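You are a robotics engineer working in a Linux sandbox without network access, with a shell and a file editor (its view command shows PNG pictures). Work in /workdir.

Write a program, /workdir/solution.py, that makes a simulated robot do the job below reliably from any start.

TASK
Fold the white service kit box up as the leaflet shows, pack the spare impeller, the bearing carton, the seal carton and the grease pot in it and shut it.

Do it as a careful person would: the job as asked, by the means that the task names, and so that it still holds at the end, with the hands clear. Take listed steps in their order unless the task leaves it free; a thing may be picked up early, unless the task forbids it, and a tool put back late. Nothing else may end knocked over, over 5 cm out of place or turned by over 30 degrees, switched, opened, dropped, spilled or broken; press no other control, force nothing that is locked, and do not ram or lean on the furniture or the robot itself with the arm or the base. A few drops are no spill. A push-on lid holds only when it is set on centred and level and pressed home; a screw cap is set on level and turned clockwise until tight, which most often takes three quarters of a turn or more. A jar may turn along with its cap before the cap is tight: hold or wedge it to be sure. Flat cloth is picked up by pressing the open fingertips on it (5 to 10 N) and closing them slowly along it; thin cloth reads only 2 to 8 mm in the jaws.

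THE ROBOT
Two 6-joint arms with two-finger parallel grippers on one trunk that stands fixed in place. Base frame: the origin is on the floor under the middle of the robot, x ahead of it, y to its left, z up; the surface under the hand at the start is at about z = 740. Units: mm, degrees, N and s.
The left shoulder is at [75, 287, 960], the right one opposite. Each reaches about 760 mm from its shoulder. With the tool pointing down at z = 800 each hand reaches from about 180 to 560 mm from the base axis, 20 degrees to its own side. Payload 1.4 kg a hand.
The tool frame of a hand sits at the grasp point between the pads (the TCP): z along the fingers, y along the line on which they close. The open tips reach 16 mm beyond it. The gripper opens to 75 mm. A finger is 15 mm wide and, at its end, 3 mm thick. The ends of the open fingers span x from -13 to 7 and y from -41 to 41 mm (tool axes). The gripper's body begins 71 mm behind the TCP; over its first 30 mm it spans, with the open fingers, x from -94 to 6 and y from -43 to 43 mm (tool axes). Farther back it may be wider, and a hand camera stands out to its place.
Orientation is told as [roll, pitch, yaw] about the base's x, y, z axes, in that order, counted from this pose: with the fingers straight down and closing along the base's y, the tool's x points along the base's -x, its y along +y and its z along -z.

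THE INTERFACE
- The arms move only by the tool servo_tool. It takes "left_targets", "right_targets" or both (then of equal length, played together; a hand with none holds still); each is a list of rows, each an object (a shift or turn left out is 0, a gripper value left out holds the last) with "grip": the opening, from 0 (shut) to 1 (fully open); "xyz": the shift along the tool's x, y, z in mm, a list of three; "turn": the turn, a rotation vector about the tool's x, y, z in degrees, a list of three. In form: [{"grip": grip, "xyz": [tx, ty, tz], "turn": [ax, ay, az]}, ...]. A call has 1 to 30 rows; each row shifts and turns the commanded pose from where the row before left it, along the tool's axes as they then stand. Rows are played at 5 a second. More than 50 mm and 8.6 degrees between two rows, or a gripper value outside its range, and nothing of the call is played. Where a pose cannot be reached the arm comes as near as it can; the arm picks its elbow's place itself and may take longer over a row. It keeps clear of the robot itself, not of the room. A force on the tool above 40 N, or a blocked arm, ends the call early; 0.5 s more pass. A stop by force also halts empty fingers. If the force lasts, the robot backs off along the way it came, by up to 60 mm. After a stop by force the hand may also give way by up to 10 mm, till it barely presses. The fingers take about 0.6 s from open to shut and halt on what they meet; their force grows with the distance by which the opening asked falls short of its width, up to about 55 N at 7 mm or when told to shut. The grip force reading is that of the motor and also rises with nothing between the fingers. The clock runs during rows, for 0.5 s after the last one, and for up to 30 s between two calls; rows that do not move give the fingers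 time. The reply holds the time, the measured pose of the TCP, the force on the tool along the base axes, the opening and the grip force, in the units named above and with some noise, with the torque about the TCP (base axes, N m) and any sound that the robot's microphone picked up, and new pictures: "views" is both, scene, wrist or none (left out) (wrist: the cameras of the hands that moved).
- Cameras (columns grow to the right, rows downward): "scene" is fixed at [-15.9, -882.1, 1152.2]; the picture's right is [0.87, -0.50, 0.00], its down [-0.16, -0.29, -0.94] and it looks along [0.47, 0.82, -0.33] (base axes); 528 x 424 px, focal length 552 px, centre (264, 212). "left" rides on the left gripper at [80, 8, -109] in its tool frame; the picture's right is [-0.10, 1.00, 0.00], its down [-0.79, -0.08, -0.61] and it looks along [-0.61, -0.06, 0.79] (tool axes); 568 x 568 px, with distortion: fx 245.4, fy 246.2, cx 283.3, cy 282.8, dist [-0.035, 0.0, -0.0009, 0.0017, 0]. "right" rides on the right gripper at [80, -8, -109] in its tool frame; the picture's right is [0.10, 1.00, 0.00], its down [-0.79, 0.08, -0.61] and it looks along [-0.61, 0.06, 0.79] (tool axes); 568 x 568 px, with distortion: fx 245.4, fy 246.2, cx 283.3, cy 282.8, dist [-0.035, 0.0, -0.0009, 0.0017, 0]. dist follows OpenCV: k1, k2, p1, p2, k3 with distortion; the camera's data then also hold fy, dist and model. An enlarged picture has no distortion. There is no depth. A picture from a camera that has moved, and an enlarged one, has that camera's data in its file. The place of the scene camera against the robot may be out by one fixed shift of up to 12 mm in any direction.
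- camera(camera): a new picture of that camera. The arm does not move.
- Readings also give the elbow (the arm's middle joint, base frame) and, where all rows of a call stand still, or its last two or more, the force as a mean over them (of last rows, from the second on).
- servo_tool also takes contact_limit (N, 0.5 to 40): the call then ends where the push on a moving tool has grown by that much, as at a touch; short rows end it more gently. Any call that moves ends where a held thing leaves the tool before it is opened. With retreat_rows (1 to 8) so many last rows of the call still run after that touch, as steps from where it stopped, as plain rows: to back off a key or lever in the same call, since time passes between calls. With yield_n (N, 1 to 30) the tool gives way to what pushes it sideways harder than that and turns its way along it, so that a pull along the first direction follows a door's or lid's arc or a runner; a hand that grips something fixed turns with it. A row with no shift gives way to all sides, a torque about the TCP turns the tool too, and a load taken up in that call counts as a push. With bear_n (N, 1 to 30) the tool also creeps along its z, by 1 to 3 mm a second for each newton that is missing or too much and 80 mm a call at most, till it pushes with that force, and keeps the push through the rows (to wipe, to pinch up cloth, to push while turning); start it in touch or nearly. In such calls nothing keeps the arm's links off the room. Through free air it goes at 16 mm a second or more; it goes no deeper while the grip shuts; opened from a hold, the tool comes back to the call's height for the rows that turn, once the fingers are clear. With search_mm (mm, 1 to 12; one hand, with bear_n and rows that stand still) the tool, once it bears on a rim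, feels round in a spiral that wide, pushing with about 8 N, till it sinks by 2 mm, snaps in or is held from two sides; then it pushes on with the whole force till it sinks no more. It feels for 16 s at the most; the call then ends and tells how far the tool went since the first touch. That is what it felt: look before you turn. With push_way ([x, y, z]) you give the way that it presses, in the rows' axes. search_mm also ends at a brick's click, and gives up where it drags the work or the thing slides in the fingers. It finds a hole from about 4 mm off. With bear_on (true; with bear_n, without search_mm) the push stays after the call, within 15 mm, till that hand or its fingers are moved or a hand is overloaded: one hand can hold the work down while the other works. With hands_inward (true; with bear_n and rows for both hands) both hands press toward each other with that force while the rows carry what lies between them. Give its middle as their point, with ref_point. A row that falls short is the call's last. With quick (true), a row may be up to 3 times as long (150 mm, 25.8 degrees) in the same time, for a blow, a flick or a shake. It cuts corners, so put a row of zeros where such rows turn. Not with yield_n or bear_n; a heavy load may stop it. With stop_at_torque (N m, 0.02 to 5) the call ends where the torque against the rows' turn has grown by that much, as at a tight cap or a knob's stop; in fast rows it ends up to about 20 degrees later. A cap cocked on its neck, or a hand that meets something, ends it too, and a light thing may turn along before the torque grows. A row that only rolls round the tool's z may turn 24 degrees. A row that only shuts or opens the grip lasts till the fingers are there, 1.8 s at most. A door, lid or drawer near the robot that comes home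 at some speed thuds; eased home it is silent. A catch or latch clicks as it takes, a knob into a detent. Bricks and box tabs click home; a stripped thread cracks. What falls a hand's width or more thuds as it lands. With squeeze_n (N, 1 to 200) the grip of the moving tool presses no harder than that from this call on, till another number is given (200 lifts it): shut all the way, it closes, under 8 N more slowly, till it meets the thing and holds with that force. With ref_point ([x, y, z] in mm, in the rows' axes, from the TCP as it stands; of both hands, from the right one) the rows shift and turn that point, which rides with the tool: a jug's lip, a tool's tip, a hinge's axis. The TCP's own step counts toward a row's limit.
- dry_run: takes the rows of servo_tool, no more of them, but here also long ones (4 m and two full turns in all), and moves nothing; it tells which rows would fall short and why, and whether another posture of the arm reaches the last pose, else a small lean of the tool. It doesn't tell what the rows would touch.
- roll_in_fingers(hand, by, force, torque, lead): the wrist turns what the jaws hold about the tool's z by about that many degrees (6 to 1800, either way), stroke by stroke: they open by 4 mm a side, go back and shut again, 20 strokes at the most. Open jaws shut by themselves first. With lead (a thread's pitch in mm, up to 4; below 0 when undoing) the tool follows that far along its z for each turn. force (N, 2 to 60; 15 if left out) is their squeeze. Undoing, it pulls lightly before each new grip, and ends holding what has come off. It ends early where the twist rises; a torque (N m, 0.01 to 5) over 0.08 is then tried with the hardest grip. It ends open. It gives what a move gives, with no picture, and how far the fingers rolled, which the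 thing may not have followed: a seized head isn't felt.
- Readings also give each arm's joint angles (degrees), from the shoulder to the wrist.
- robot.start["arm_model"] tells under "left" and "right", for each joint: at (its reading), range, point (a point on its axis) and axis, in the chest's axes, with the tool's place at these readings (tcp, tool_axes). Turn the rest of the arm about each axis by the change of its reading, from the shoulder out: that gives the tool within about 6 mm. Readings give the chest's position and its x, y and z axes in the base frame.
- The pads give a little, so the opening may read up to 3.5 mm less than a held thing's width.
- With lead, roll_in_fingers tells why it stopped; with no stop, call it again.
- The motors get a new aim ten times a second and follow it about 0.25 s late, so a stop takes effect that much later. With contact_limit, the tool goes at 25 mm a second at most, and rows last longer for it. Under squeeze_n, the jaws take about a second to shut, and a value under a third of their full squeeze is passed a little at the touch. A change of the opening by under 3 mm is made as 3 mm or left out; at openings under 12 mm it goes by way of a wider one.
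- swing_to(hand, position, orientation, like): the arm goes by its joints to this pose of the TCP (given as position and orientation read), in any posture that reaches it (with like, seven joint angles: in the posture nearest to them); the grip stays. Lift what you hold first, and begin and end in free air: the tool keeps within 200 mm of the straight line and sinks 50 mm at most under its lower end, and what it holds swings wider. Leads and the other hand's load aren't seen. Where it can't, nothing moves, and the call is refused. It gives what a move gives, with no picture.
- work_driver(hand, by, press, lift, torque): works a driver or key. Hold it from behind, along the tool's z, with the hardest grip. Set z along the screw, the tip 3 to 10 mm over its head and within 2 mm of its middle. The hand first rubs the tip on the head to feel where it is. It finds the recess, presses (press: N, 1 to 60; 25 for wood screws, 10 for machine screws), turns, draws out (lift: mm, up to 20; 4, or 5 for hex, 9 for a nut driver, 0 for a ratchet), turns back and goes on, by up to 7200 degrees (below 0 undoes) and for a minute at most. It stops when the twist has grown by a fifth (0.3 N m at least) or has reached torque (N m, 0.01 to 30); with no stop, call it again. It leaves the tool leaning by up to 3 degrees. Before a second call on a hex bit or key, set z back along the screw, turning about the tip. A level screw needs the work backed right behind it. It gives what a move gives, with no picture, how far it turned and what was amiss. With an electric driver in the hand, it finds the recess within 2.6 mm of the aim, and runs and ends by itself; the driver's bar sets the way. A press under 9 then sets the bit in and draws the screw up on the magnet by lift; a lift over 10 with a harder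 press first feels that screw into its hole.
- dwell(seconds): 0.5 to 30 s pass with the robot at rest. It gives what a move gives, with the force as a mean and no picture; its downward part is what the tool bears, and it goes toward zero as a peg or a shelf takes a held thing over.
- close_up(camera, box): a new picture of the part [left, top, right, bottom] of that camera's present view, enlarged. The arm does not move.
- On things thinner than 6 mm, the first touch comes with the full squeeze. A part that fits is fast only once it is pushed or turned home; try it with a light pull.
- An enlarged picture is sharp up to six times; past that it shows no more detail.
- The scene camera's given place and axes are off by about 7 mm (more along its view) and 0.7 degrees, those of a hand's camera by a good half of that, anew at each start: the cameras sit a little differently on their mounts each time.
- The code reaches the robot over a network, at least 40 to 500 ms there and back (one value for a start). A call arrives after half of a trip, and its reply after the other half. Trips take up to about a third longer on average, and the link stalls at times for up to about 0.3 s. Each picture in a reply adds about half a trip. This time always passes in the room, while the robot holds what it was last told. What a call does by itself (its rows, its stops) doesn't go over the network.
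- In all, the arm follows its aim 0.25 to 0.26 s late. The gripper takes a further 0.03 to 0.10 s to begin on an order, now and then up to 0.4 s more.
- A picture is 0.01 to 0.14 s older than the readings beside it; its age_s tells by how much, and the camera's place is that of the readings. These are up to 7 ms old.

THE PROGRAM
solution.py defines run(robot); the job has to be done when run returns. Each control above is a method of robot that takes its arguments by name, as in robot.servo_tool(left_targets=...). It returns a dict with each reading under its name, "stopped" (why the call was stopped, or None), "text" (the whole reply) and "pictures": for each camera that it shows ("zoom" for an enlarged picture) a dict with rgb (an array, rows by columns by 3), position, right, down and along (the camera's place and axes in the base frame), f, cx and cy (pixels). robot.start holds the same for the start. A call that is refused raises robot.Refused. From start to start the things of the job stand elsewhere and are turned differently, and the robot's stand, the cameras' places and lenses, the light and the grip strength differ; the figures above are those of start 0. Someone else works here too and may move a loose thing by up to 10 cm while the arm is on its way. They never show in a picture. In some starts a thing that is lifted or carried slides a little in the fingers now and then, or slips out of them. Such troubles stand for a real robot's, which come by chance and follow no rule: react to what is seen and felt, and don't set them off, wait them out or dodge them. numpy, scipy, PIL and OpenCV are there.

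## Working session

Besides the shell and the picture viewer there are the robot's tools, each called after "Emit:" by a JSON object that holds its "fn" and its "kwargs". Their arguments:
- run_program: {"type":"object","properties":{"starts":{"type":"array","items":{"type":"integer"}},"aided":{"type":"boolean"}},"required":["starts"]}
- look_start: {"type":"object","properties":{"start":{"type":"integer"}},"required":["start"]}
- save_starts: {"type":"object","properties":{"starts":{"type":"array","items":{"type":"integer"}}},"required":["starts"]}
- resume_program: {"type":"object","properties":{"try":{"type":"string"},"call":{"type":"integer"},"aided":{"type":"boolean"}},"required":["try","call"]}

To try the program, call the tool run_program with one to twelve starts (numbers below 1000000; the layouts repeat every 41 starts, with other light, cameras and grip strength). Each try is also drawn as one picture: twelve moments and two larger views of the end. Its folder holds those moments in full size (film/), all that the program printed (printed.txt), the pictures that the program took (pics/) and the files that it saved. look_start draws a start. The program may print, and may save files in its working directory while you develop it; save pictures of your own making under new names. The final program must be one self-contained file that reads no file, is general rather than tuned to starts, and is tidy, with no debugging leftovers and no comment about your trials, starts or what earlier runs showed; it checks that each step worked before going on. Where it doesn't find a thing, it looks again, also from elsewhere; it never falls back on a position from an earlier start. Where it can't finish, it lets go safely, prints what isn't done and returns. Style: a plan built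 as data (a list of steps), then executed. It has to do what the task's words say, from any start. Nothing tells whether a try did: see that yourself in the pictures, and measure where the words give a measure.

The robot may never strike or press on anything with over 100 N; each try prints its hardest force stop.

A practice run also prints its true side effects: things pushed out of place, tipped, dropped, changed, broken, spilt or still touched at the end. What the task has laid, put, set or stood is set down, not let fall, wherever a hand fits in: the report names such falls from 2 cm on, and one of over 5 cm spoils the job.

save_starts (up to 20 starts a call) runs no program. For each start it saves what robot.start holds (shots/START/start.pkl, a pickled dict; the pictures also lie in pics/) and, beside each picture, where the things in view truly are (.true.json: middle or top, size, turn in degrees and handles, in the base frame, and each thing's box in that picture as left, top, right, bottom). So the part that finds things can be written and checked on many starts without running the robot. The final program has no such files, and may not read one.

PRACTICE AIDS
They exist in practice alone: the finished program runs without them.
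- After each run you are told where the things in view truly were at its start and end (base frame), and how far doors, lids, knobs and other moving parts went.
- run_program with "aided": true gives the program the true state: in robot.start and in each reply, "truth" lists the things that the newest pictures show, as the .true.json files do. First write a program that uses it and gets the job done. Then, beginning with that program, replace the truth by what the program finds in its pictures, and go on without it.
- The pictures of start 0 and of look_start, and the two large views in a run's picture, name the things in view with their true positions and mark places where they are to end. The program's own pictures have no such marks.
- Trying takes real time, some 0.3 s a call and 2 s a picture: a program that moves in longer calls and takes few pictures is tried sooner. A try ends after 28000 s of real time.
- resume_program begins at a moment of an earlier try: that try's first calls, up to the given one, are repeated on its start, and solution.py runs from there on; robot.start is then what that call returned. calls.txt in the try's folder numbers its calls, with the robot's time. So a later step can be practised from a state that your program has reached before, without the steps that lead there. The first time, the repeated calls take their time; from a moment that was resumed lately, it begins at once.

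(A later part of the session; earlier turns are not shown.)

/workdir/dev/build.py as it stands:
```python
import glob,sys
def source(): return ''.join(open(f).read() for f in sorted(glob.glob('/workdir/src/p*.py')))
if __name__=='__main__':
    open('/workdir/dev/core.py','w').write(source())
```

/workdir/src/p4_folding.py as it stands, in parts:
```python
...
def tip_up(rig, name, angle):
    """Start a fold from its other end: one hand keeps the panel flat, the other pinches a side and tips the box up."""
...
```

```bash
cd /workdir; cat solution.py; wc -l src/*.py; ls runs | tail -12
```

```text
import sys; sys.path.insert(0,'/workdir/dev')
from dv import *
def run(robot):
    CHEAT[0]=True
    carry_on(begin(robot))
   402 src/p1_geometry.py
   468 src/p2_sight.py
   433 src/p3_motion.py
   484 src/p4_folding.py
   253 src/p5_packing.py
   185 src/p6_plan.py
  2225 total
076_start10
077_start0
077_start10
077_start19
077_start2
077_start32
078_start0
078_start10
078_start13
078_start19
078_start2
078_start32
```

```bash
cd /workdir
python3 dev/build.py; cat src/p4_folding.py
```

```text
# --------------------------------------------------------------------------- folding

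CREASE_MOMENT = 1.35e-3     # N m for each mm of a crease's length, once it yields
CREASE_YIELD, CREASE_SET = 10.0, 0.56
SETTING_TIME = 5.0          # s for which a fold is held; it then keeps 0.6 of its angle


def rest_after(angle):
    """The angle to which a crease springs back from this one."""
    return CREASE_SET * max(angle - CREASE_YIELD, 0)


def crease_moment(name, rest, angle):
    """The moment that holds a crease at an angle, N m."""
    share = np.clip((angle - rest) / (rest / CREASE_SET + CREASE_YIELD - rest), 0, 1)
    return CREASE_MOMENT * norm(PANEL[name].corners[1] - PANEL[name].corners[0]) * share


def crease_frame(box, name, along):
    """A point on a crease, the ways out to the panel when flat, along the crease and up."""
    panel = PANEL[name]
    out, axis, up = (box.way(way, panel.parent) for way in (panel.out, panel.axis, Z))
    return box.point(panel.hinge, panel.parent) + axis * along, out, axis, up


def edge_spots(name):
    """Places along a crease from which the panel's far edge is straight ahead."""
    panel = PANEL[name]
    offsets = panel.corners - panel.hinge
    ends = offsets[offsets @ panel.out > panel.width - 0.5] @ panel.axis
    shares = (0.4, 0.6) if name == "inner wall" else (0.2, 0.5, 0.8)
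    return [ends.min() + np.ptp(ends) * share for share in shares]


def rolled(out, up, roll, flip, lean):
    """Tool axes that close across a crease, with the hand's top rolled inward and leaned along it."""
    y, z = flip * (out * cosd(roll) + up * sind(roll)), out * sind(roll) - up * cosd(roll)
    return np.c_[cross(y, z), y, z] @ turn(Y, lean)


def lowest_x(axes):
    """The x of the fingertips' end that comes lowest."""
    return 0.5 - 5.5 * np.clip(axes[2, 0] * 10, -1, 1)


def pressing(spots, force, against=np.zeros(3), shapes=()):
    """The path and its variants for shut fingers that press the card down while the box takes these shapes."""
    def path(box, spot, heading, ahead, aside):
        axes = tool_axes(np.array([ahead, aside, -1]), turn(Z, heading) @ X)
        aim = Aim(box.point([*spot, CARD]), axes, 0, np.array([lowest_x(axes), 0, TIP]), against - force * Z)
        return [replace(pose, shape=shape) for shape in ({}, *shapes) for pose in (aim, aim.backed(55))]
    return path, product(spots, range(0, 360, 45), (-0.2, 0.1, 0.4), (-0.8, -0.4, 0, 0.4, 0.8))


def steadiness(bench, work, holds):
    """For each hold, a margin against the work turning the box on the table or tipping it over the table's edge."""
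    edge = np.array([bench.edge, 0, TABLE])
    turning = abs(cross(work.p - holds.p[:, None], work.force)[..., 2]).max(1) / (36 * np.maximum(-holds.force[:, 2], 12))
    pinning = cross(holds.p - edge, holds.force)[:, 1] + cross(work.p - edge, work.force)[:, 1].min()
    return np.minimum(25 * (1 - turning), pinning / 20)


class Hold:
    """While it lasts, the helping hand presses the card down, and the working hand is at its first aim."""

    def __init__(self, rig, path, ways, helping, helps):
        self.rig, self.path, self.helping = rig, path, helping
        self.hand, self.way, self.help = rig.choose_pair(path, ways, helping, helps, partial(steadiness, rig.bench))

    def __enter__(self):
        rig, helper = self.rig, other(self.hand)
        aims = self.path(rig.box, *self.way)
        rig.approach(self.hand, aims[0])
        rig.look(self.hand)
        press, above = self.helping(rig.box, *self.help)[:2]
        rig.travel(helper, above)
        rig.land({helper: press})
        rig.belief.nudged(1.5, 0.4)
        rig.look(self.hand)
        return self

    def __exit__(self, trouble, *_):
        rig, helper = self.rig, other(self.hand)
        if not trouble:
            rig.go(helper, rig.aim[helper].eased(), rig.aim[helper].backed(55), step=20)


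def lift_edge(rig, name):
    """Start a fold: one fingertip presses inside the crease, the other squeezes the edge, the hand rolls."""
    width = PANEL[name].width

    def straddle(box, along, flip, roll, press=0.0, lift=0.0, squeeze=False):
        hinge, out, _, up = crease_frame(box, name, along)
        axes, opening = rolled(out, up, roll, flip, 0), FULL_OPENING - (9 + roll / 6) * squeeze
        force = lift * (up * cosd(roll) - out * sind(roll))
        tip = np.array([lowest_x(axes), -flip * (opening / 2 + np.clip(1.5 + roll / 3, 0, 3)), TIP])
        return Aim(hinge - out * (FULL_OPENING - 7 - width) + up * CARD / 2, axes, opening, tip,
                   force - press * up - 5 * squeeze * out, cross(flip * axes[:, 1] * opening / 1000, force), 26 * squeeze)

    def path(box, *way):
        return [straddle(box, *way, 22, 19, 4, True), straddle(box, *way, -3, 20, 0, True), straddle(box, *way, -3).shifted(35 * Z)]

    def at(*state):
        return straddle(box, *way, *state).shifted(off)

    hand, way = rig.choose(path, product(edge_spots(name), (1, -1)))
    rig.approach(hand, path(rig.box, *way)[-1], rig.sweep(hand, path(rig.box, *way)))
    rig.look(hand)
    box = rig.box
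    off = rig.land({hand: straddle(box, *way, -3.5, 20)})[hand]
    rig.go(hand, at(-3.5, 20, -1, True), rest=3, squeeze_n=7)
    rig.go(hand, at(-3.5, 20, -1, True), rest=3, squeeze_n=10)
    rig.go(hand, at(3, 20, 5, True), swing=1.5, persist=2)
    for a in (9, 15, 22):
        rig.go(hand, at(a, 20, 4.5, True), swing=0.8, persist=2)
    rig.go(hand, at(5, 14, 0, True), at(5, 8), at(5).shifted(8 * Z), at(-3).shifted(40 * Z), rest=1, persist=2)
    rig.go(hand, at(-3).shifted(75 * Z), step=25, squeeze_n=200)


def raise_edge(rig, name, angle, tip, thrust):
    """Start a fold: the pad of an open finger thrusts against the edge of `tip` and carries it up."""
    width = (PANEL[tip].hinge - PANEL[name].hinge) @ PANEL[name].out + PANEL[tip].width

    def touch(box, along, flip, skew, a, onward=0.0, thrust=0.0, lead=0.0):
        hinge, out, _, up = crease_frame(box, name, along)
        axes = rolled(out, up, 0.2 * a - 5, flip, 0) @ turn(Z, skew)
        pad = np.array([0.5, flip * FULL_OPENING / 2, TIP - min(width * sind(box.angle(name)) + CARD / 2, 10)])
        force = onward * (up * cosd(a) - out * sind(a)) - thrust * min(1, (100 - a) / 85) * (out * cosd(a) + up * sind(a))
        return Aim(hinge + width * (out * cosd(a + lead) + up * sind(a + lead)), axes, FULL_OPENING, pad, force, shape={name: a})

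    def path(box, *way):
        rest = box.angle(name)
        beside = touch(box, *way, rest).shifted(7 * box.way(PANEL[name].out, PANEL[name].parent))
        return [beside.shifted((18 + width * sind(angle)) * Z), beside, *[touch(box, *way, a, need + 0.6, thrust, 300 / width) for a in (rest, 15, angle)]]

    need = crease_moment(name, 0, 90) / width * 1000
    out = rig.box.way(PANEL[name].out)
    with Hold(rig, path, product(edge_spots(tip), (1, -1), (0, -12, 12)), *pressing(behind(name), 10 + 1.2 * thrust, 0.35 * thrust * out)) as hold:
        hand, way, box = hold.hand, hold.way, rig.box
        rest, beside = box.angle(name), path(box, *way)[1]
        rig.go(hand, beside.shifted(8 * Z))
        rig.go(hand, replace(beside, force=-1.5 * Z), step=4, rest=1)
        rig.go(hand, touch(box, *way, rest, -1.5, 2), rest=1)
        rig.go(hand, touch(box, *way, rest, -1, thrust))
        low, a, extra = rig.where(hand)[2] - width * sind(rest), rest, 0.0
        for _ in range(25):
            aim = touch(box, *way, a, need + extra, thrust, 300 / width)
            rig.go(hand, aim, step=3)
            before, a = a, np.degrees(np.arcsin(np.clip((rig.where(hand)[2] - low) / width, 0, 1)))
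            extra += 0.6 * (a - before < 120 / width)
            if a > angle or extra > 2.5 or (touch(box, *way, a).p - rig.where(hand)) @ out > 25:
                break
        rig.go(hand, rig.here(hand).shifted(5 * out), path(box, *way)[0])


def behind(name, backs=(50, 90, 130)):
    """Places on a panel's parent that lie behind its crease."""
    panel, parent = PANEL[name], PANEL[PANEL[name].parent]
    spots = [panel.hinge - panel.out * back + panel.axis * along for back in backs for along in range(-60, 61, 30)]
    return [tuple(spot[:2]) for spot in spots if (spot @ parent.normals.T < (parent.corners * parent.normals).sum(1) - 14).all()]


def pushing(box, name, along, roll, flip, lean, need, depth, opening=0):
    """A finger whose back touches a panel's outside near its edge; `need` N at the edge turn the panel."""
    panel = PANEL[name]
    out, radial, onward = box.way(panel.out), box.way(panel.out, name), box.way(Z, name)
    angle = (atand(radial[2], radial @ out) + 45) % 360 - 45
    edge = box.point(panel.hinge + panel.axis * along + panel.out * panel.width - Z * CARD / 2, name)
    axes = rolled(out, Z, roll, flip, lean)
    if angle < 90 + roll:       # the edge lies against the finger's back, where only friction carries it up
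        p = edge + (out * sind(roll) - Z * cosd(roll)) * depth + flip * axes[:, 1] * (3 + depth / 6)
        slope = min(90 - angle, 9 - roll)
        force = (Z * sind(slope) - out * cosd(slope)) * need / sind(angle + slope)
    else:
        p = edge - radial * depth * 0.8 - onward * (1 + 3.5 * cosd(angle - 90 - roll))
        force = onward * need * panel.width / (panel.width - depth * 0.8)
    return Aim(p, axes, opening, np.array([lowest_x(axes), -flip * opening / 2, TIP]), force)


def fold_over(rig, name, angle):
    """Push a lifted panel over to an angle while the other hand holds its parent down."""
    width = PANEL[name].width

    def path(box, along, flip, lean, first, last):
        rest, out = box.angle(name), box.way(PANEL[name].out)

        def at(a):
            roll, depth = np.interp(a, (30, 90), (first, last)), np.interp(a, (60, 90), (min(width * sind(rest), 12), 12))
            need = 900 * crease_moment(name, rest, a + 4) / width + np.interp(a, (134, 146), (0, 4))     # then the ears bend too
            return replace(pushing(box.folded({name: a}), name, along, roll, flip, lean, need, depth), shape={name: a})
        beside = at(rest).eased().shifted(8 * out)
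        pushes = [at(a) for a in np.r_[np.linspace(rest, 132, 10), np.linspace(132, angle, 4)[1:]]]
        back = [at(a).eased() for a in np.linspace(angle, 0.55 * angle, 4)[1:]]
        return [beside.shifted(30 * Z), beside, *pushes, *back, back[-1].shifted(4 * out + 35 * Z)]

    ways = product(edge_spots(name), (1, -1), (-25, 0, 25, 45), np.array([-30, -20]) + max(rig.box.angle(name), 10), (0, 20))
    with Hold(rig, path, ways, *pressing(behind(name, (50, 90)), 20, shapes=[{name: a} for a in (90, 120, angle)])) as hold:
        hand, aims = hold.hand, path(rig.box, *hold.way)
        rig.go(hand, aims[0], aims[1].shifted(8 * Z), step=15)
        rig.go(hand, replace(aims[1], force=-1.5 * Z), replace(aims[2], force=aims[2].force - Z), step=4, rest=1)
        rig.track(hand, aims[3:-4] + aims[-5:-4] * 2, step=4)
        rig.wait(SETTING_TIME)
        rig.go(hand, *aims[-4:], step=15)


def twist_ear(rig, name, last=154):
    """Pinch an ear from above and turn it round its crease while the other hand holds the base."""
    ear, side = PANEL[name], PANEL[name].parent

    def path(box, flip, upright, lean, ahead):
        rest = box.angle(name)

        def at(a, opening=CARD, upright=upright):
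            shape = {side: upright, name: a}
            bent = box.folded(shape)
            out, top = bent.way(ear.out, name), bent.way(PANEL[side].out, name)
            pinch = bent.point(ear.hinge + ear.out * (32 if flip < 0 else 36) + PANEL[side].out * 2, name)
            axes = tool_axes(-top * cosd(lean) + out * sind(lean), flip * out)
            torque = bent.way(ear.axis, name) * crease_moment(name, rest, a) * (opening == CARD)
            return Aim(pinch, axes, opening, torque=torque, bite=9 * (opening == CARD), shape=shape, touching=(name, side))
        first, final = replace(at(rest + ahead, 60), p=at(rest, 60, box.angle(side)).p, shape={}), at(90, 30, 87)
        return [first.backed(40), first, *[at(a) for a in np.linspace(rest + ahead, last, 6)],
                at(90, upright=87).eased(), final, final.backed(40)]

    ways = product((1, -1), (78, 85), (-20, 0, 20), (0, 15))
    with Hold(rig, path, ways, *pressing(product((-40, 0, 40), (-120, -50, 50, 120)), 12)) as hold:
        hand, aims = hold.hand, path(rig.box, *hold.way)
        rig.go(hand, *aims[:2])
        rig.go(hand, aims[2], rest=3, squeeze_n=30)
        rig.go(hand, *aims[3:-3], swing=7, rest=1)
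        rig.wait(SETTING_TIME)
        rig.go(hand, *aims[-3:], swing=8, step=15, squeeze_n=200)


def tip_up(rig, name, angle):
    """Start a fold from its other end: one hand keeps the panel flat, the other pinches a side and tips the box up."""
    panel = PANEL[name]

    def tipped(a):
        return {name: a, "lying": name}

    def path(box, side, v, flip, lean):
        def at(a, opening=CARD, lift=0.0):
            shape = {**tipped(a), side: box.angle(side) - 0.25 * a * ("side" in name)}
            bent, wall = box.folded(shape), PANEL[side]
            axes = tool_axes(bent.way(Y * sind(lean) - wall.out * cosd(lean), side), bent.way(flip * Y))
            return Aim(bent.point(wall.hinge + 33 * wall.out + v * Y, side), axes, opening, force=lift * bent.way(Z),
                       bite=9 * (opening == CARD), shape=shape, touching=(side,))
        lifting = [at(a, lift=2.5) for a in np.linspace(0, angle, 7)[1:]]
        return [at(0, 30).backed(45), at(0, 30), at(0), *lifting, *[at(a) for a in np.linspace(angle, 0, 5)[1:]], at(0, 30), at(0, 30).backed(45)]

    sides = [side for side in ("left side", "right side") if side != name]
    ways = product(sides, *(((-30, 30), (1, -1), (-30, 0, 30)) if "side" in name else ((-15,), (1, -1), (15, 30, 45, 55))))
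    spots = [tuple(panel.hinge + 27 * panel.out + along * panel.axis)[:2] for along in (-40, -15, 15, 40)]
    with Hold(rig, path, ways, *pressing(spots, 14, shapes=[tipped(angle)])) as hold:
        hand, aims = hold.hand, path(rig.box, *hold.way)
        rig.go(hand, *aims[:2])
        rig.go(hand, aims[2], rest=3, squeeze_n=30)
        rig.go(hand, *aims[3:9], swing=5)
        rig.wait(SETTING_TIME)
        rig.go(hand, *aims[9:11], swing=5)
    rig.go(hand, *aims[11:], swing=5, squeeze_n=200)


def swing_lid(rig, last=165):
    """Put the shut fingers behind the lifted lid and push it up and over, so that both its creases set."""
    def shape(a):
        return {"back wall": min(a, 90), "lid": max(a - 90, 0)}

    def path(box, along, flip, first, lean):
        rest = box.angle("back wall") + box.angle("lid")

        def at(a, off=0.0, force=1.5, deep=1):
            bent = box.folded(shape(a))
            roll, under = np.interp(a, (20, 100, 160), (first, -25, -10)), np.interp(a, (20, 60, 150), (15, 20, 80))
            gap = max(under * sind(roll + 90 - a), 0) + 4 + off
            axes = rolled(box.way(Y), Z, roll, flip, lean)
            return Aim(bent.point([along, 343 - under * deep, -gap], "flap"), axes, 0, force=bent.way(force * Z, "flap"),
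                       shape=shape(a), touching=("flap",))
        back = [replace(at(a, force=0), shape={}, touching=("flap", "lid")) for a in np.linspace(last, 80, 4)[1:]]
        return [at(rest, 12, 0, -1.5), at(rest, 12, 0), *map(at, np.r_[np.linspace(rest, 125, 7), np.linspace(125, last, 4)[1:]]), *back, back[-1].backed(40)]

    ways = product((-45, 0, 45), (1, -1), (-55, -40), (-30, 0, 30))
    with Hold(rig, path, ways, *pressing(product((-45, 0, 45), (-40, -25)), 14, shapes=[shape(125)])) as hold:
        hand, aims = hold.hand, path(rig.box, *hold.way)
        rig.go(hand, *aims[:9], step=15)
    for name, angle in shape(125).items():
        rig.belief.expect(name, angle, 10)
    rig.park(other(hand))
    rig.go(hand, *aims[9:-4], step=15)
    rig.wait(SETTING_TIME)
    rig.go(hand, *aims[-4:], step=20)


def change_to(box, goal):
    return np.r_[goal[:2] - box.place[:2], wrapped(goal[2] - box.place[2])]


def carry(rig, goal):
    """Pinch a standing wall and slide the box to a new place."""
    change = change_to(rig.box, goal)

    def path(box, u, v, flip, lean):
        thick = CARD if abs(u) > 90 else 10
        axes = rolled(box.way(X if thick == CARD else Y), Z, 0, flip, lean)
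        first = Aim(box.point([u, v, 36]), axes, thick, bite=9, touching=tuple(INDEX))
        aims = []
        for share in np.linspace(0, 1, 5):
            moved = Box(box.place + change * share, box.angles)
            aims.append(replace(first, p=moved.point([u, v, 36]), axes=moved.axes @ box.axes.T @ axes, shape={"place": tuple(moved.place)}))
        before, after = (replace(aim, opening=30, bite=0) for aim in (aims[0], aims[-1]))
        return [before.backed(40), before, *aims, after, after.backed(40)]

    walls = {"left side": (-96.5, -30), "right side": (96.5, -30), "inner wall": (0, -83.2)}
    spots = [spot for name, spot in walls.items() if rig.box.angle(name) > 80]
    hand, way = rig.choose(path, [(*spot, flip, lean) for spot, flip, lean in product(spots, (1, -1), (-30, 0, 30))])
    aims = path(rig.box, *way)
    rig.approach(hand, aims[0], rig.sweep(hand, aims))
    rig.look(hand)
    aims = path(rig.box, *way)
    rig.go(hand, *aims[:2])
    rig.go(hand, aims[2], rest=3, squeeze_n=30)
    rig.go(hand, *aims[3:-2], step=12, rest=2)
    rig.belief.x[PLACE] += change
    rig.go(hand, *aims[-2:], squeeze_n=200)


def twist_panel(rig, name, pinches, carried, last):
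    """Pinch a panel of the lid and turn it round its crease while the other hand holds the base.

    `pinches` are places on the flat blank; `carried` are the angles by which the lid may give way meanwhile."""
    panel, moving = PANEL[name], (name, "back wall", "lid")

    def path(box, pinch, flip, lean, ahead, given):
        rest = np.array([box.angle(crease) for crease in moving])

        def at(angles, opening=CARD):
            shape = dict(zip(moving, angles))
            bent, inward = box.folded(shape), turn(Z, lean) @ -Y
            axes = tool_axes(bent.way(inward, name), bent.way(flip * cross(inward, Z), name))
            torque = bent.way(panel.axis, name) * crease_moment(name, rest[0], angles[0]) * (opening == CARD)
            return Aim(bent.point([*pinch, CARD / 2], name), axes, opening, torque=torque, bite=9 * (opening == CARD),
                       shape=shape, touching=(name,))
        first, final = rest + [ahead, 0, 0], np.array([last, *(rest[1:] + given * np.array([0.6, 0.4]))])
        start = replace(at(first, 40), p=at(rest).p, shape={})
        loose = max(0.6 * last, first[0]), *(rest[1:] + final[1:]) / 2
        return [start.backed(35), start, *map(at, np.linspace(first, final, 7)), at(loose).eased(), at(loose, 22), at(loose, 22).backed(30)]

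    ways = product(pinches, (1, -1), (-45, -30, -15, 0, 15, 30, 45), (0, 20), carried)
    with Hold(rig, path, ways, *pressing(product((-55, 0, 55), (-45, -10)), 12)) as hold:
        hand, aims = hold.hand, path(rig.box, *hold.way)
        rig.go(hand, *aims[:2])
        rig.go(hand, aims[2], rest=3, squeeze_n=40)
        for aim in aims[3:-3]:
            rig.go(hand, aim, swing=7, persist=2)
        rig.wait(SETTING_TIME)
        rig.go(hand, *aims[-3:], swing=8, step=15, squeeze_n=200, persist=2)


def twist_wing(rig, name):
    twist_panel(rig, name, [(123 * np.sign(PANEL[name].hinge[0]), 274)], (-20, 0, 20), 152)


def twist_flap(rig):
    """The flap is left well short of square: it then presses on the front wall and keeps the lid shut."""
    twist_panel(rig, "flap", [(-40, 329), (40, 329)], (0, -20), 100)


def shut_lid(rig):
    """One hand stands the back wall up and lowers the lid; the other holds the front wall as a shoehorn for the flap."""
    def horn(box, u, flip, lean):
        def at(roll, gap, outward=0, down=0):
            return Aim(box.point([u, -78, 54]), rolled(box.way(-Y), Z, -roll, flip, lean), gap,
                       np.array([0.5, -flip * gap / 2, TIP - 11]), box.way([0, -outward, -down]), touching=tuple(INDEX))
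        return [at(45, 27, 0, 4), at(45, 27).shifted(45 * Z), at(35, 30, 0, 1), at(25, 35), at(14, 40), at(14, 40).backed(50)]

    def path(box, along, flip, lean, last):
        back, lid = box.angle("back wall"), box.angle("lid")

        def at(upright, over, reach, push, drag=0.0, off=0.0):
            a, shape = upright + over, {"back wall": upright, "lid": over}
            bent, axes = box.folded(shape), rolled(box.way(Y), Z, np.interp(a, (45, 110, 180), (-60, -45, last)), flip, lean)
            spot = [along, 137.5 + reach, -off - np.interp(a, (45, 90, 160), (8, 4, 0))]
            return Aim(bent.point(spot, "lid"), axes, 0, force=bent.way([0, drag * push, push], "lid"), shape=shape, touching=("lid",))
        reach, low = np.interp(back + lid, (45, 85), (140, 15)), max(back, 42)
        sliding = [at(back + (low - back) * share, lid + 10 * share, reach + (15 - reach) * share, 0.5 + share) for share in (0, 0.33, 0.67, 1)]
        rising = [at(a, lid + 14, 18, np.interp(a, (42, 90), (1, 3.5))) for a in np.linspace(low, 90, 4)[1:]]
        climbing = [at(90, *state, 0.6) for state in ((57, 35, 3.5), (61, 65, 2.5), (63, 95, 2), (64, 115, 2))]
        closing = [at(90, over, 110, push, 0.2) for over, push in ((63, 4), (66, 7), (72, 8), (78, 8), (82, 9))]
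        return [at(back, lid, reach, 0, off=15).backed(35), at(back, lid, reach, 0, off=15), *sliding, *rising, *climbing, *closing,
                at(90, 90, 110, 8, 0.2), at(90, 90, 110, 14, 0.2)]

    with Hold(rig, path, product((-30, 0, 30), (1, -1), (-30, 0, 30), (-30, -15)), horn, product((-25, 0, 25), (1, -1), (-20, 0, 20))) as hold:
        hand, helper, aims = hold.hand, other(hold.hand), path(rig.box, *hold.way)
        horns = horn(rig.box, *hold.help)
        for aim in aims[:14]:
            rig.go(hand, aim, step=8)
        for aim in horns[2:5]:
            rig.go(helper, aim, swing=3)
        for aim in aims[14:-2]:
            rig.go(hand, aim, step=4, rest=1)
        rig.go(helper, horns[5])
    for aim in aims[-2:]:
        rig.go(hand, aim, step=4, rest=2)
    rig.wait(SETTING_TIME)
    for force in (8, 4, 0):
        rig.go(hand, replace(aims[-1], force=-force * Z), rest=1)
    rig.go(hand, aims[-1].eased().shifted(15 * Z), step=5)
    rig.go(hand, aims[-1].eased().shifted(120 * Z + 60 * rig.box.way(Y)), step=20)


def roll_front(rig, opening=58):
    """Push the front wall up and the inner wall over it, then squeeze the two until the tabs click."""
    names = "front wall", "wall top", "inner wall"

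    def straddle(box, along, flip, lean, v, z, gap, roll=0, inner=False, **load):
        """The fingertip outside the wall, or the inner one, is at v and z."""
        axes = rolled(box.way(-Y), Z, roll, flip, lean)
        return Aim(box.point([-along, v, z]), axes, gap, np.array([lowest_x(axes), (0.5 - inner) * flip * gap, TIP]),
                   shape=dict(zip(names, (90, 90, np.interp(z, (14, 52), (90, 10))))), **load)

    def path(box, roll, *way):
        rest, out = [box.angle(name) for name in names], box.way(-Y)

        def push(angles, need, depth=14):
            shape = dict(zip(names, angles))
            tilt = np.interp(sum(angles), (40, 120), (-10, roll))
            return replace(pushing(box.folded(shape), "inner wall", way[0], tilt, *way[1:], need, depth, opening), shape=shape)
        under = push(rest, 0.6, 18)
        beside = under.eased().shifted(12 * out)
        rising = [under] + [push((a, rest[1] + 4, rest[2] + 3), 2.2, 18) for a in np.linspace(rest[0] + 10, 90, 6)]
        over = [push((88, a, 10), 4) for a in np.linspace(15, 60, 4)]
        down = [straddle(box, *way, -48, z, 56, inner=True, force=pull * out - 7 * Z) for z, pull in ((59, 2), (49, 1.5), (43, 0))]
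        shut = [straddle(box, *way, -88, 7, 10, tilt, force=-5 * Z, bite=10, touching=names) for tilt in (5, -6, 10)]
        return [beside.shifted(40 * Z), beside, *rising, *over, *down, *shut]

    ways = product((0, 10), (-15, 15), (1, -1), (-20, 0, 20))
    with Hold(rig, path, ways, *pressing([(u, v) for u in (-20, 0, 20) for v in (30, 50)], 18)) as hold:
        hand, box, way, aims = hold.hand, rig.box, hold.way[1:], path(rig.box, *hold.way)
        rig.go(hand, *aims[:2])
        for aim in aims[2:-3]:
            rig.go(hand, aim, step=6, persist=3)
        rig.heard = ""
        for down in (3, 10, 16):
            rig.go(hand, straddle(box, *way, -87.5, 6, 31, 5, force=-down * Z), step=5, rest=1, squeeze_n=10, persist=3)
            if rig.where(hand)[2] < TABLE + 11:
                break
        for aim, squeeze in zip(aims[-3:], (45, 45, 8)):
            rig.go(hand, aim, rest=3, squeeze_n=squeeze, persist=3)
        free, top = straddle(box, *way, -95, 10, 24), straddle(box, *way, -83.5, 54, 0)
        rig.go(hand, free, free.backed(58), top.shifted(12 * Z), step=20, squeeze_n=200)
        rig.go(hand, top, replace(top, force=-18 * Z), step=4, rest=2)
        rig.go(hand, top, top.backed(40), step=15)


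def drag(rig, goal, force=12):
    """Slide the blank over the table, pressing it down with both hands."""
    start, change = rig.box.place, 1.1 * change_to(rig.box, goal)
    spots = [list(product((-50, 0, 50), vs)) for vs in ((-120, -50), (160, 220))]
    count = int(max(norm(change[:2]) / 20, abs(change[2]) / 5)) + 1

    def path(box, spot, heading, ahead, aside, count=1):
        axes = tool_axes(np.array([ahead, aside, -1]), turn(Z, heading) @ X)
        points = [Box(start + change * share, box.angles).point([*spot, CARD]) for share in np.linspace(0, 1, count + 1)]
        pull = unit(points[1] - points[0]) * 0.42 * force
        aims = [Aim(p, axes, 0, np.array([lowest_x(axes), 0, TIP]), pull - force * Z) for p in points]
        return [aims[0].eased().shifted(40 * Z), *aims, aims[-1].eased().shifted(40 * Z)]

    ways = [list(product(part, range(0, 360, 90), (-0.2, 0.1, 0.4, 0.7), (-0.4, 0, 0.4))) for part in spots]
    hand, *chosen = rig.choose_pair(path, ways[0], path, ways[1], lambda work, holds: 99 + 0 * holds.opening)
    paths = {h: path(rig.box, *way, count) for h, way in zip((hand, other(hand)), chosen)}
    rig.approach(hand, paths[hand][0])
    rig.travel(other(hand), paths[other(hand)][0])
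    rig.look(hand)
    rig.move({h: [aims[1].eased(), replace(aims[1], force=-force * Z), *aims[1:-1]] for h, aims in paths.items()}, step=8, rest=2)
    spots = [rig.where(h) for h in paths]
    rig.move({h: [rig.here(h), rig.here(h).shifted(60 * Z)] for h in paths}, step=20)
    before = [aims[1].p for aims in paths.values()]
    turned = atand(*(spots[1] - spots[0])[1::-1]) - atand(*(before[1] - before[0])[1::-1])
    middle = np.mean(spots, 0) + turn(Z, turned) @ (rig.box.origin - np.mean(before, 0))
    rig.belief.x[PLACE] = *middle[:2], start[2] + wrapped(turned)
    rig.belief.nudged(0.15 * norm(change[:2]), 0.15 * abs(change[2]))
```

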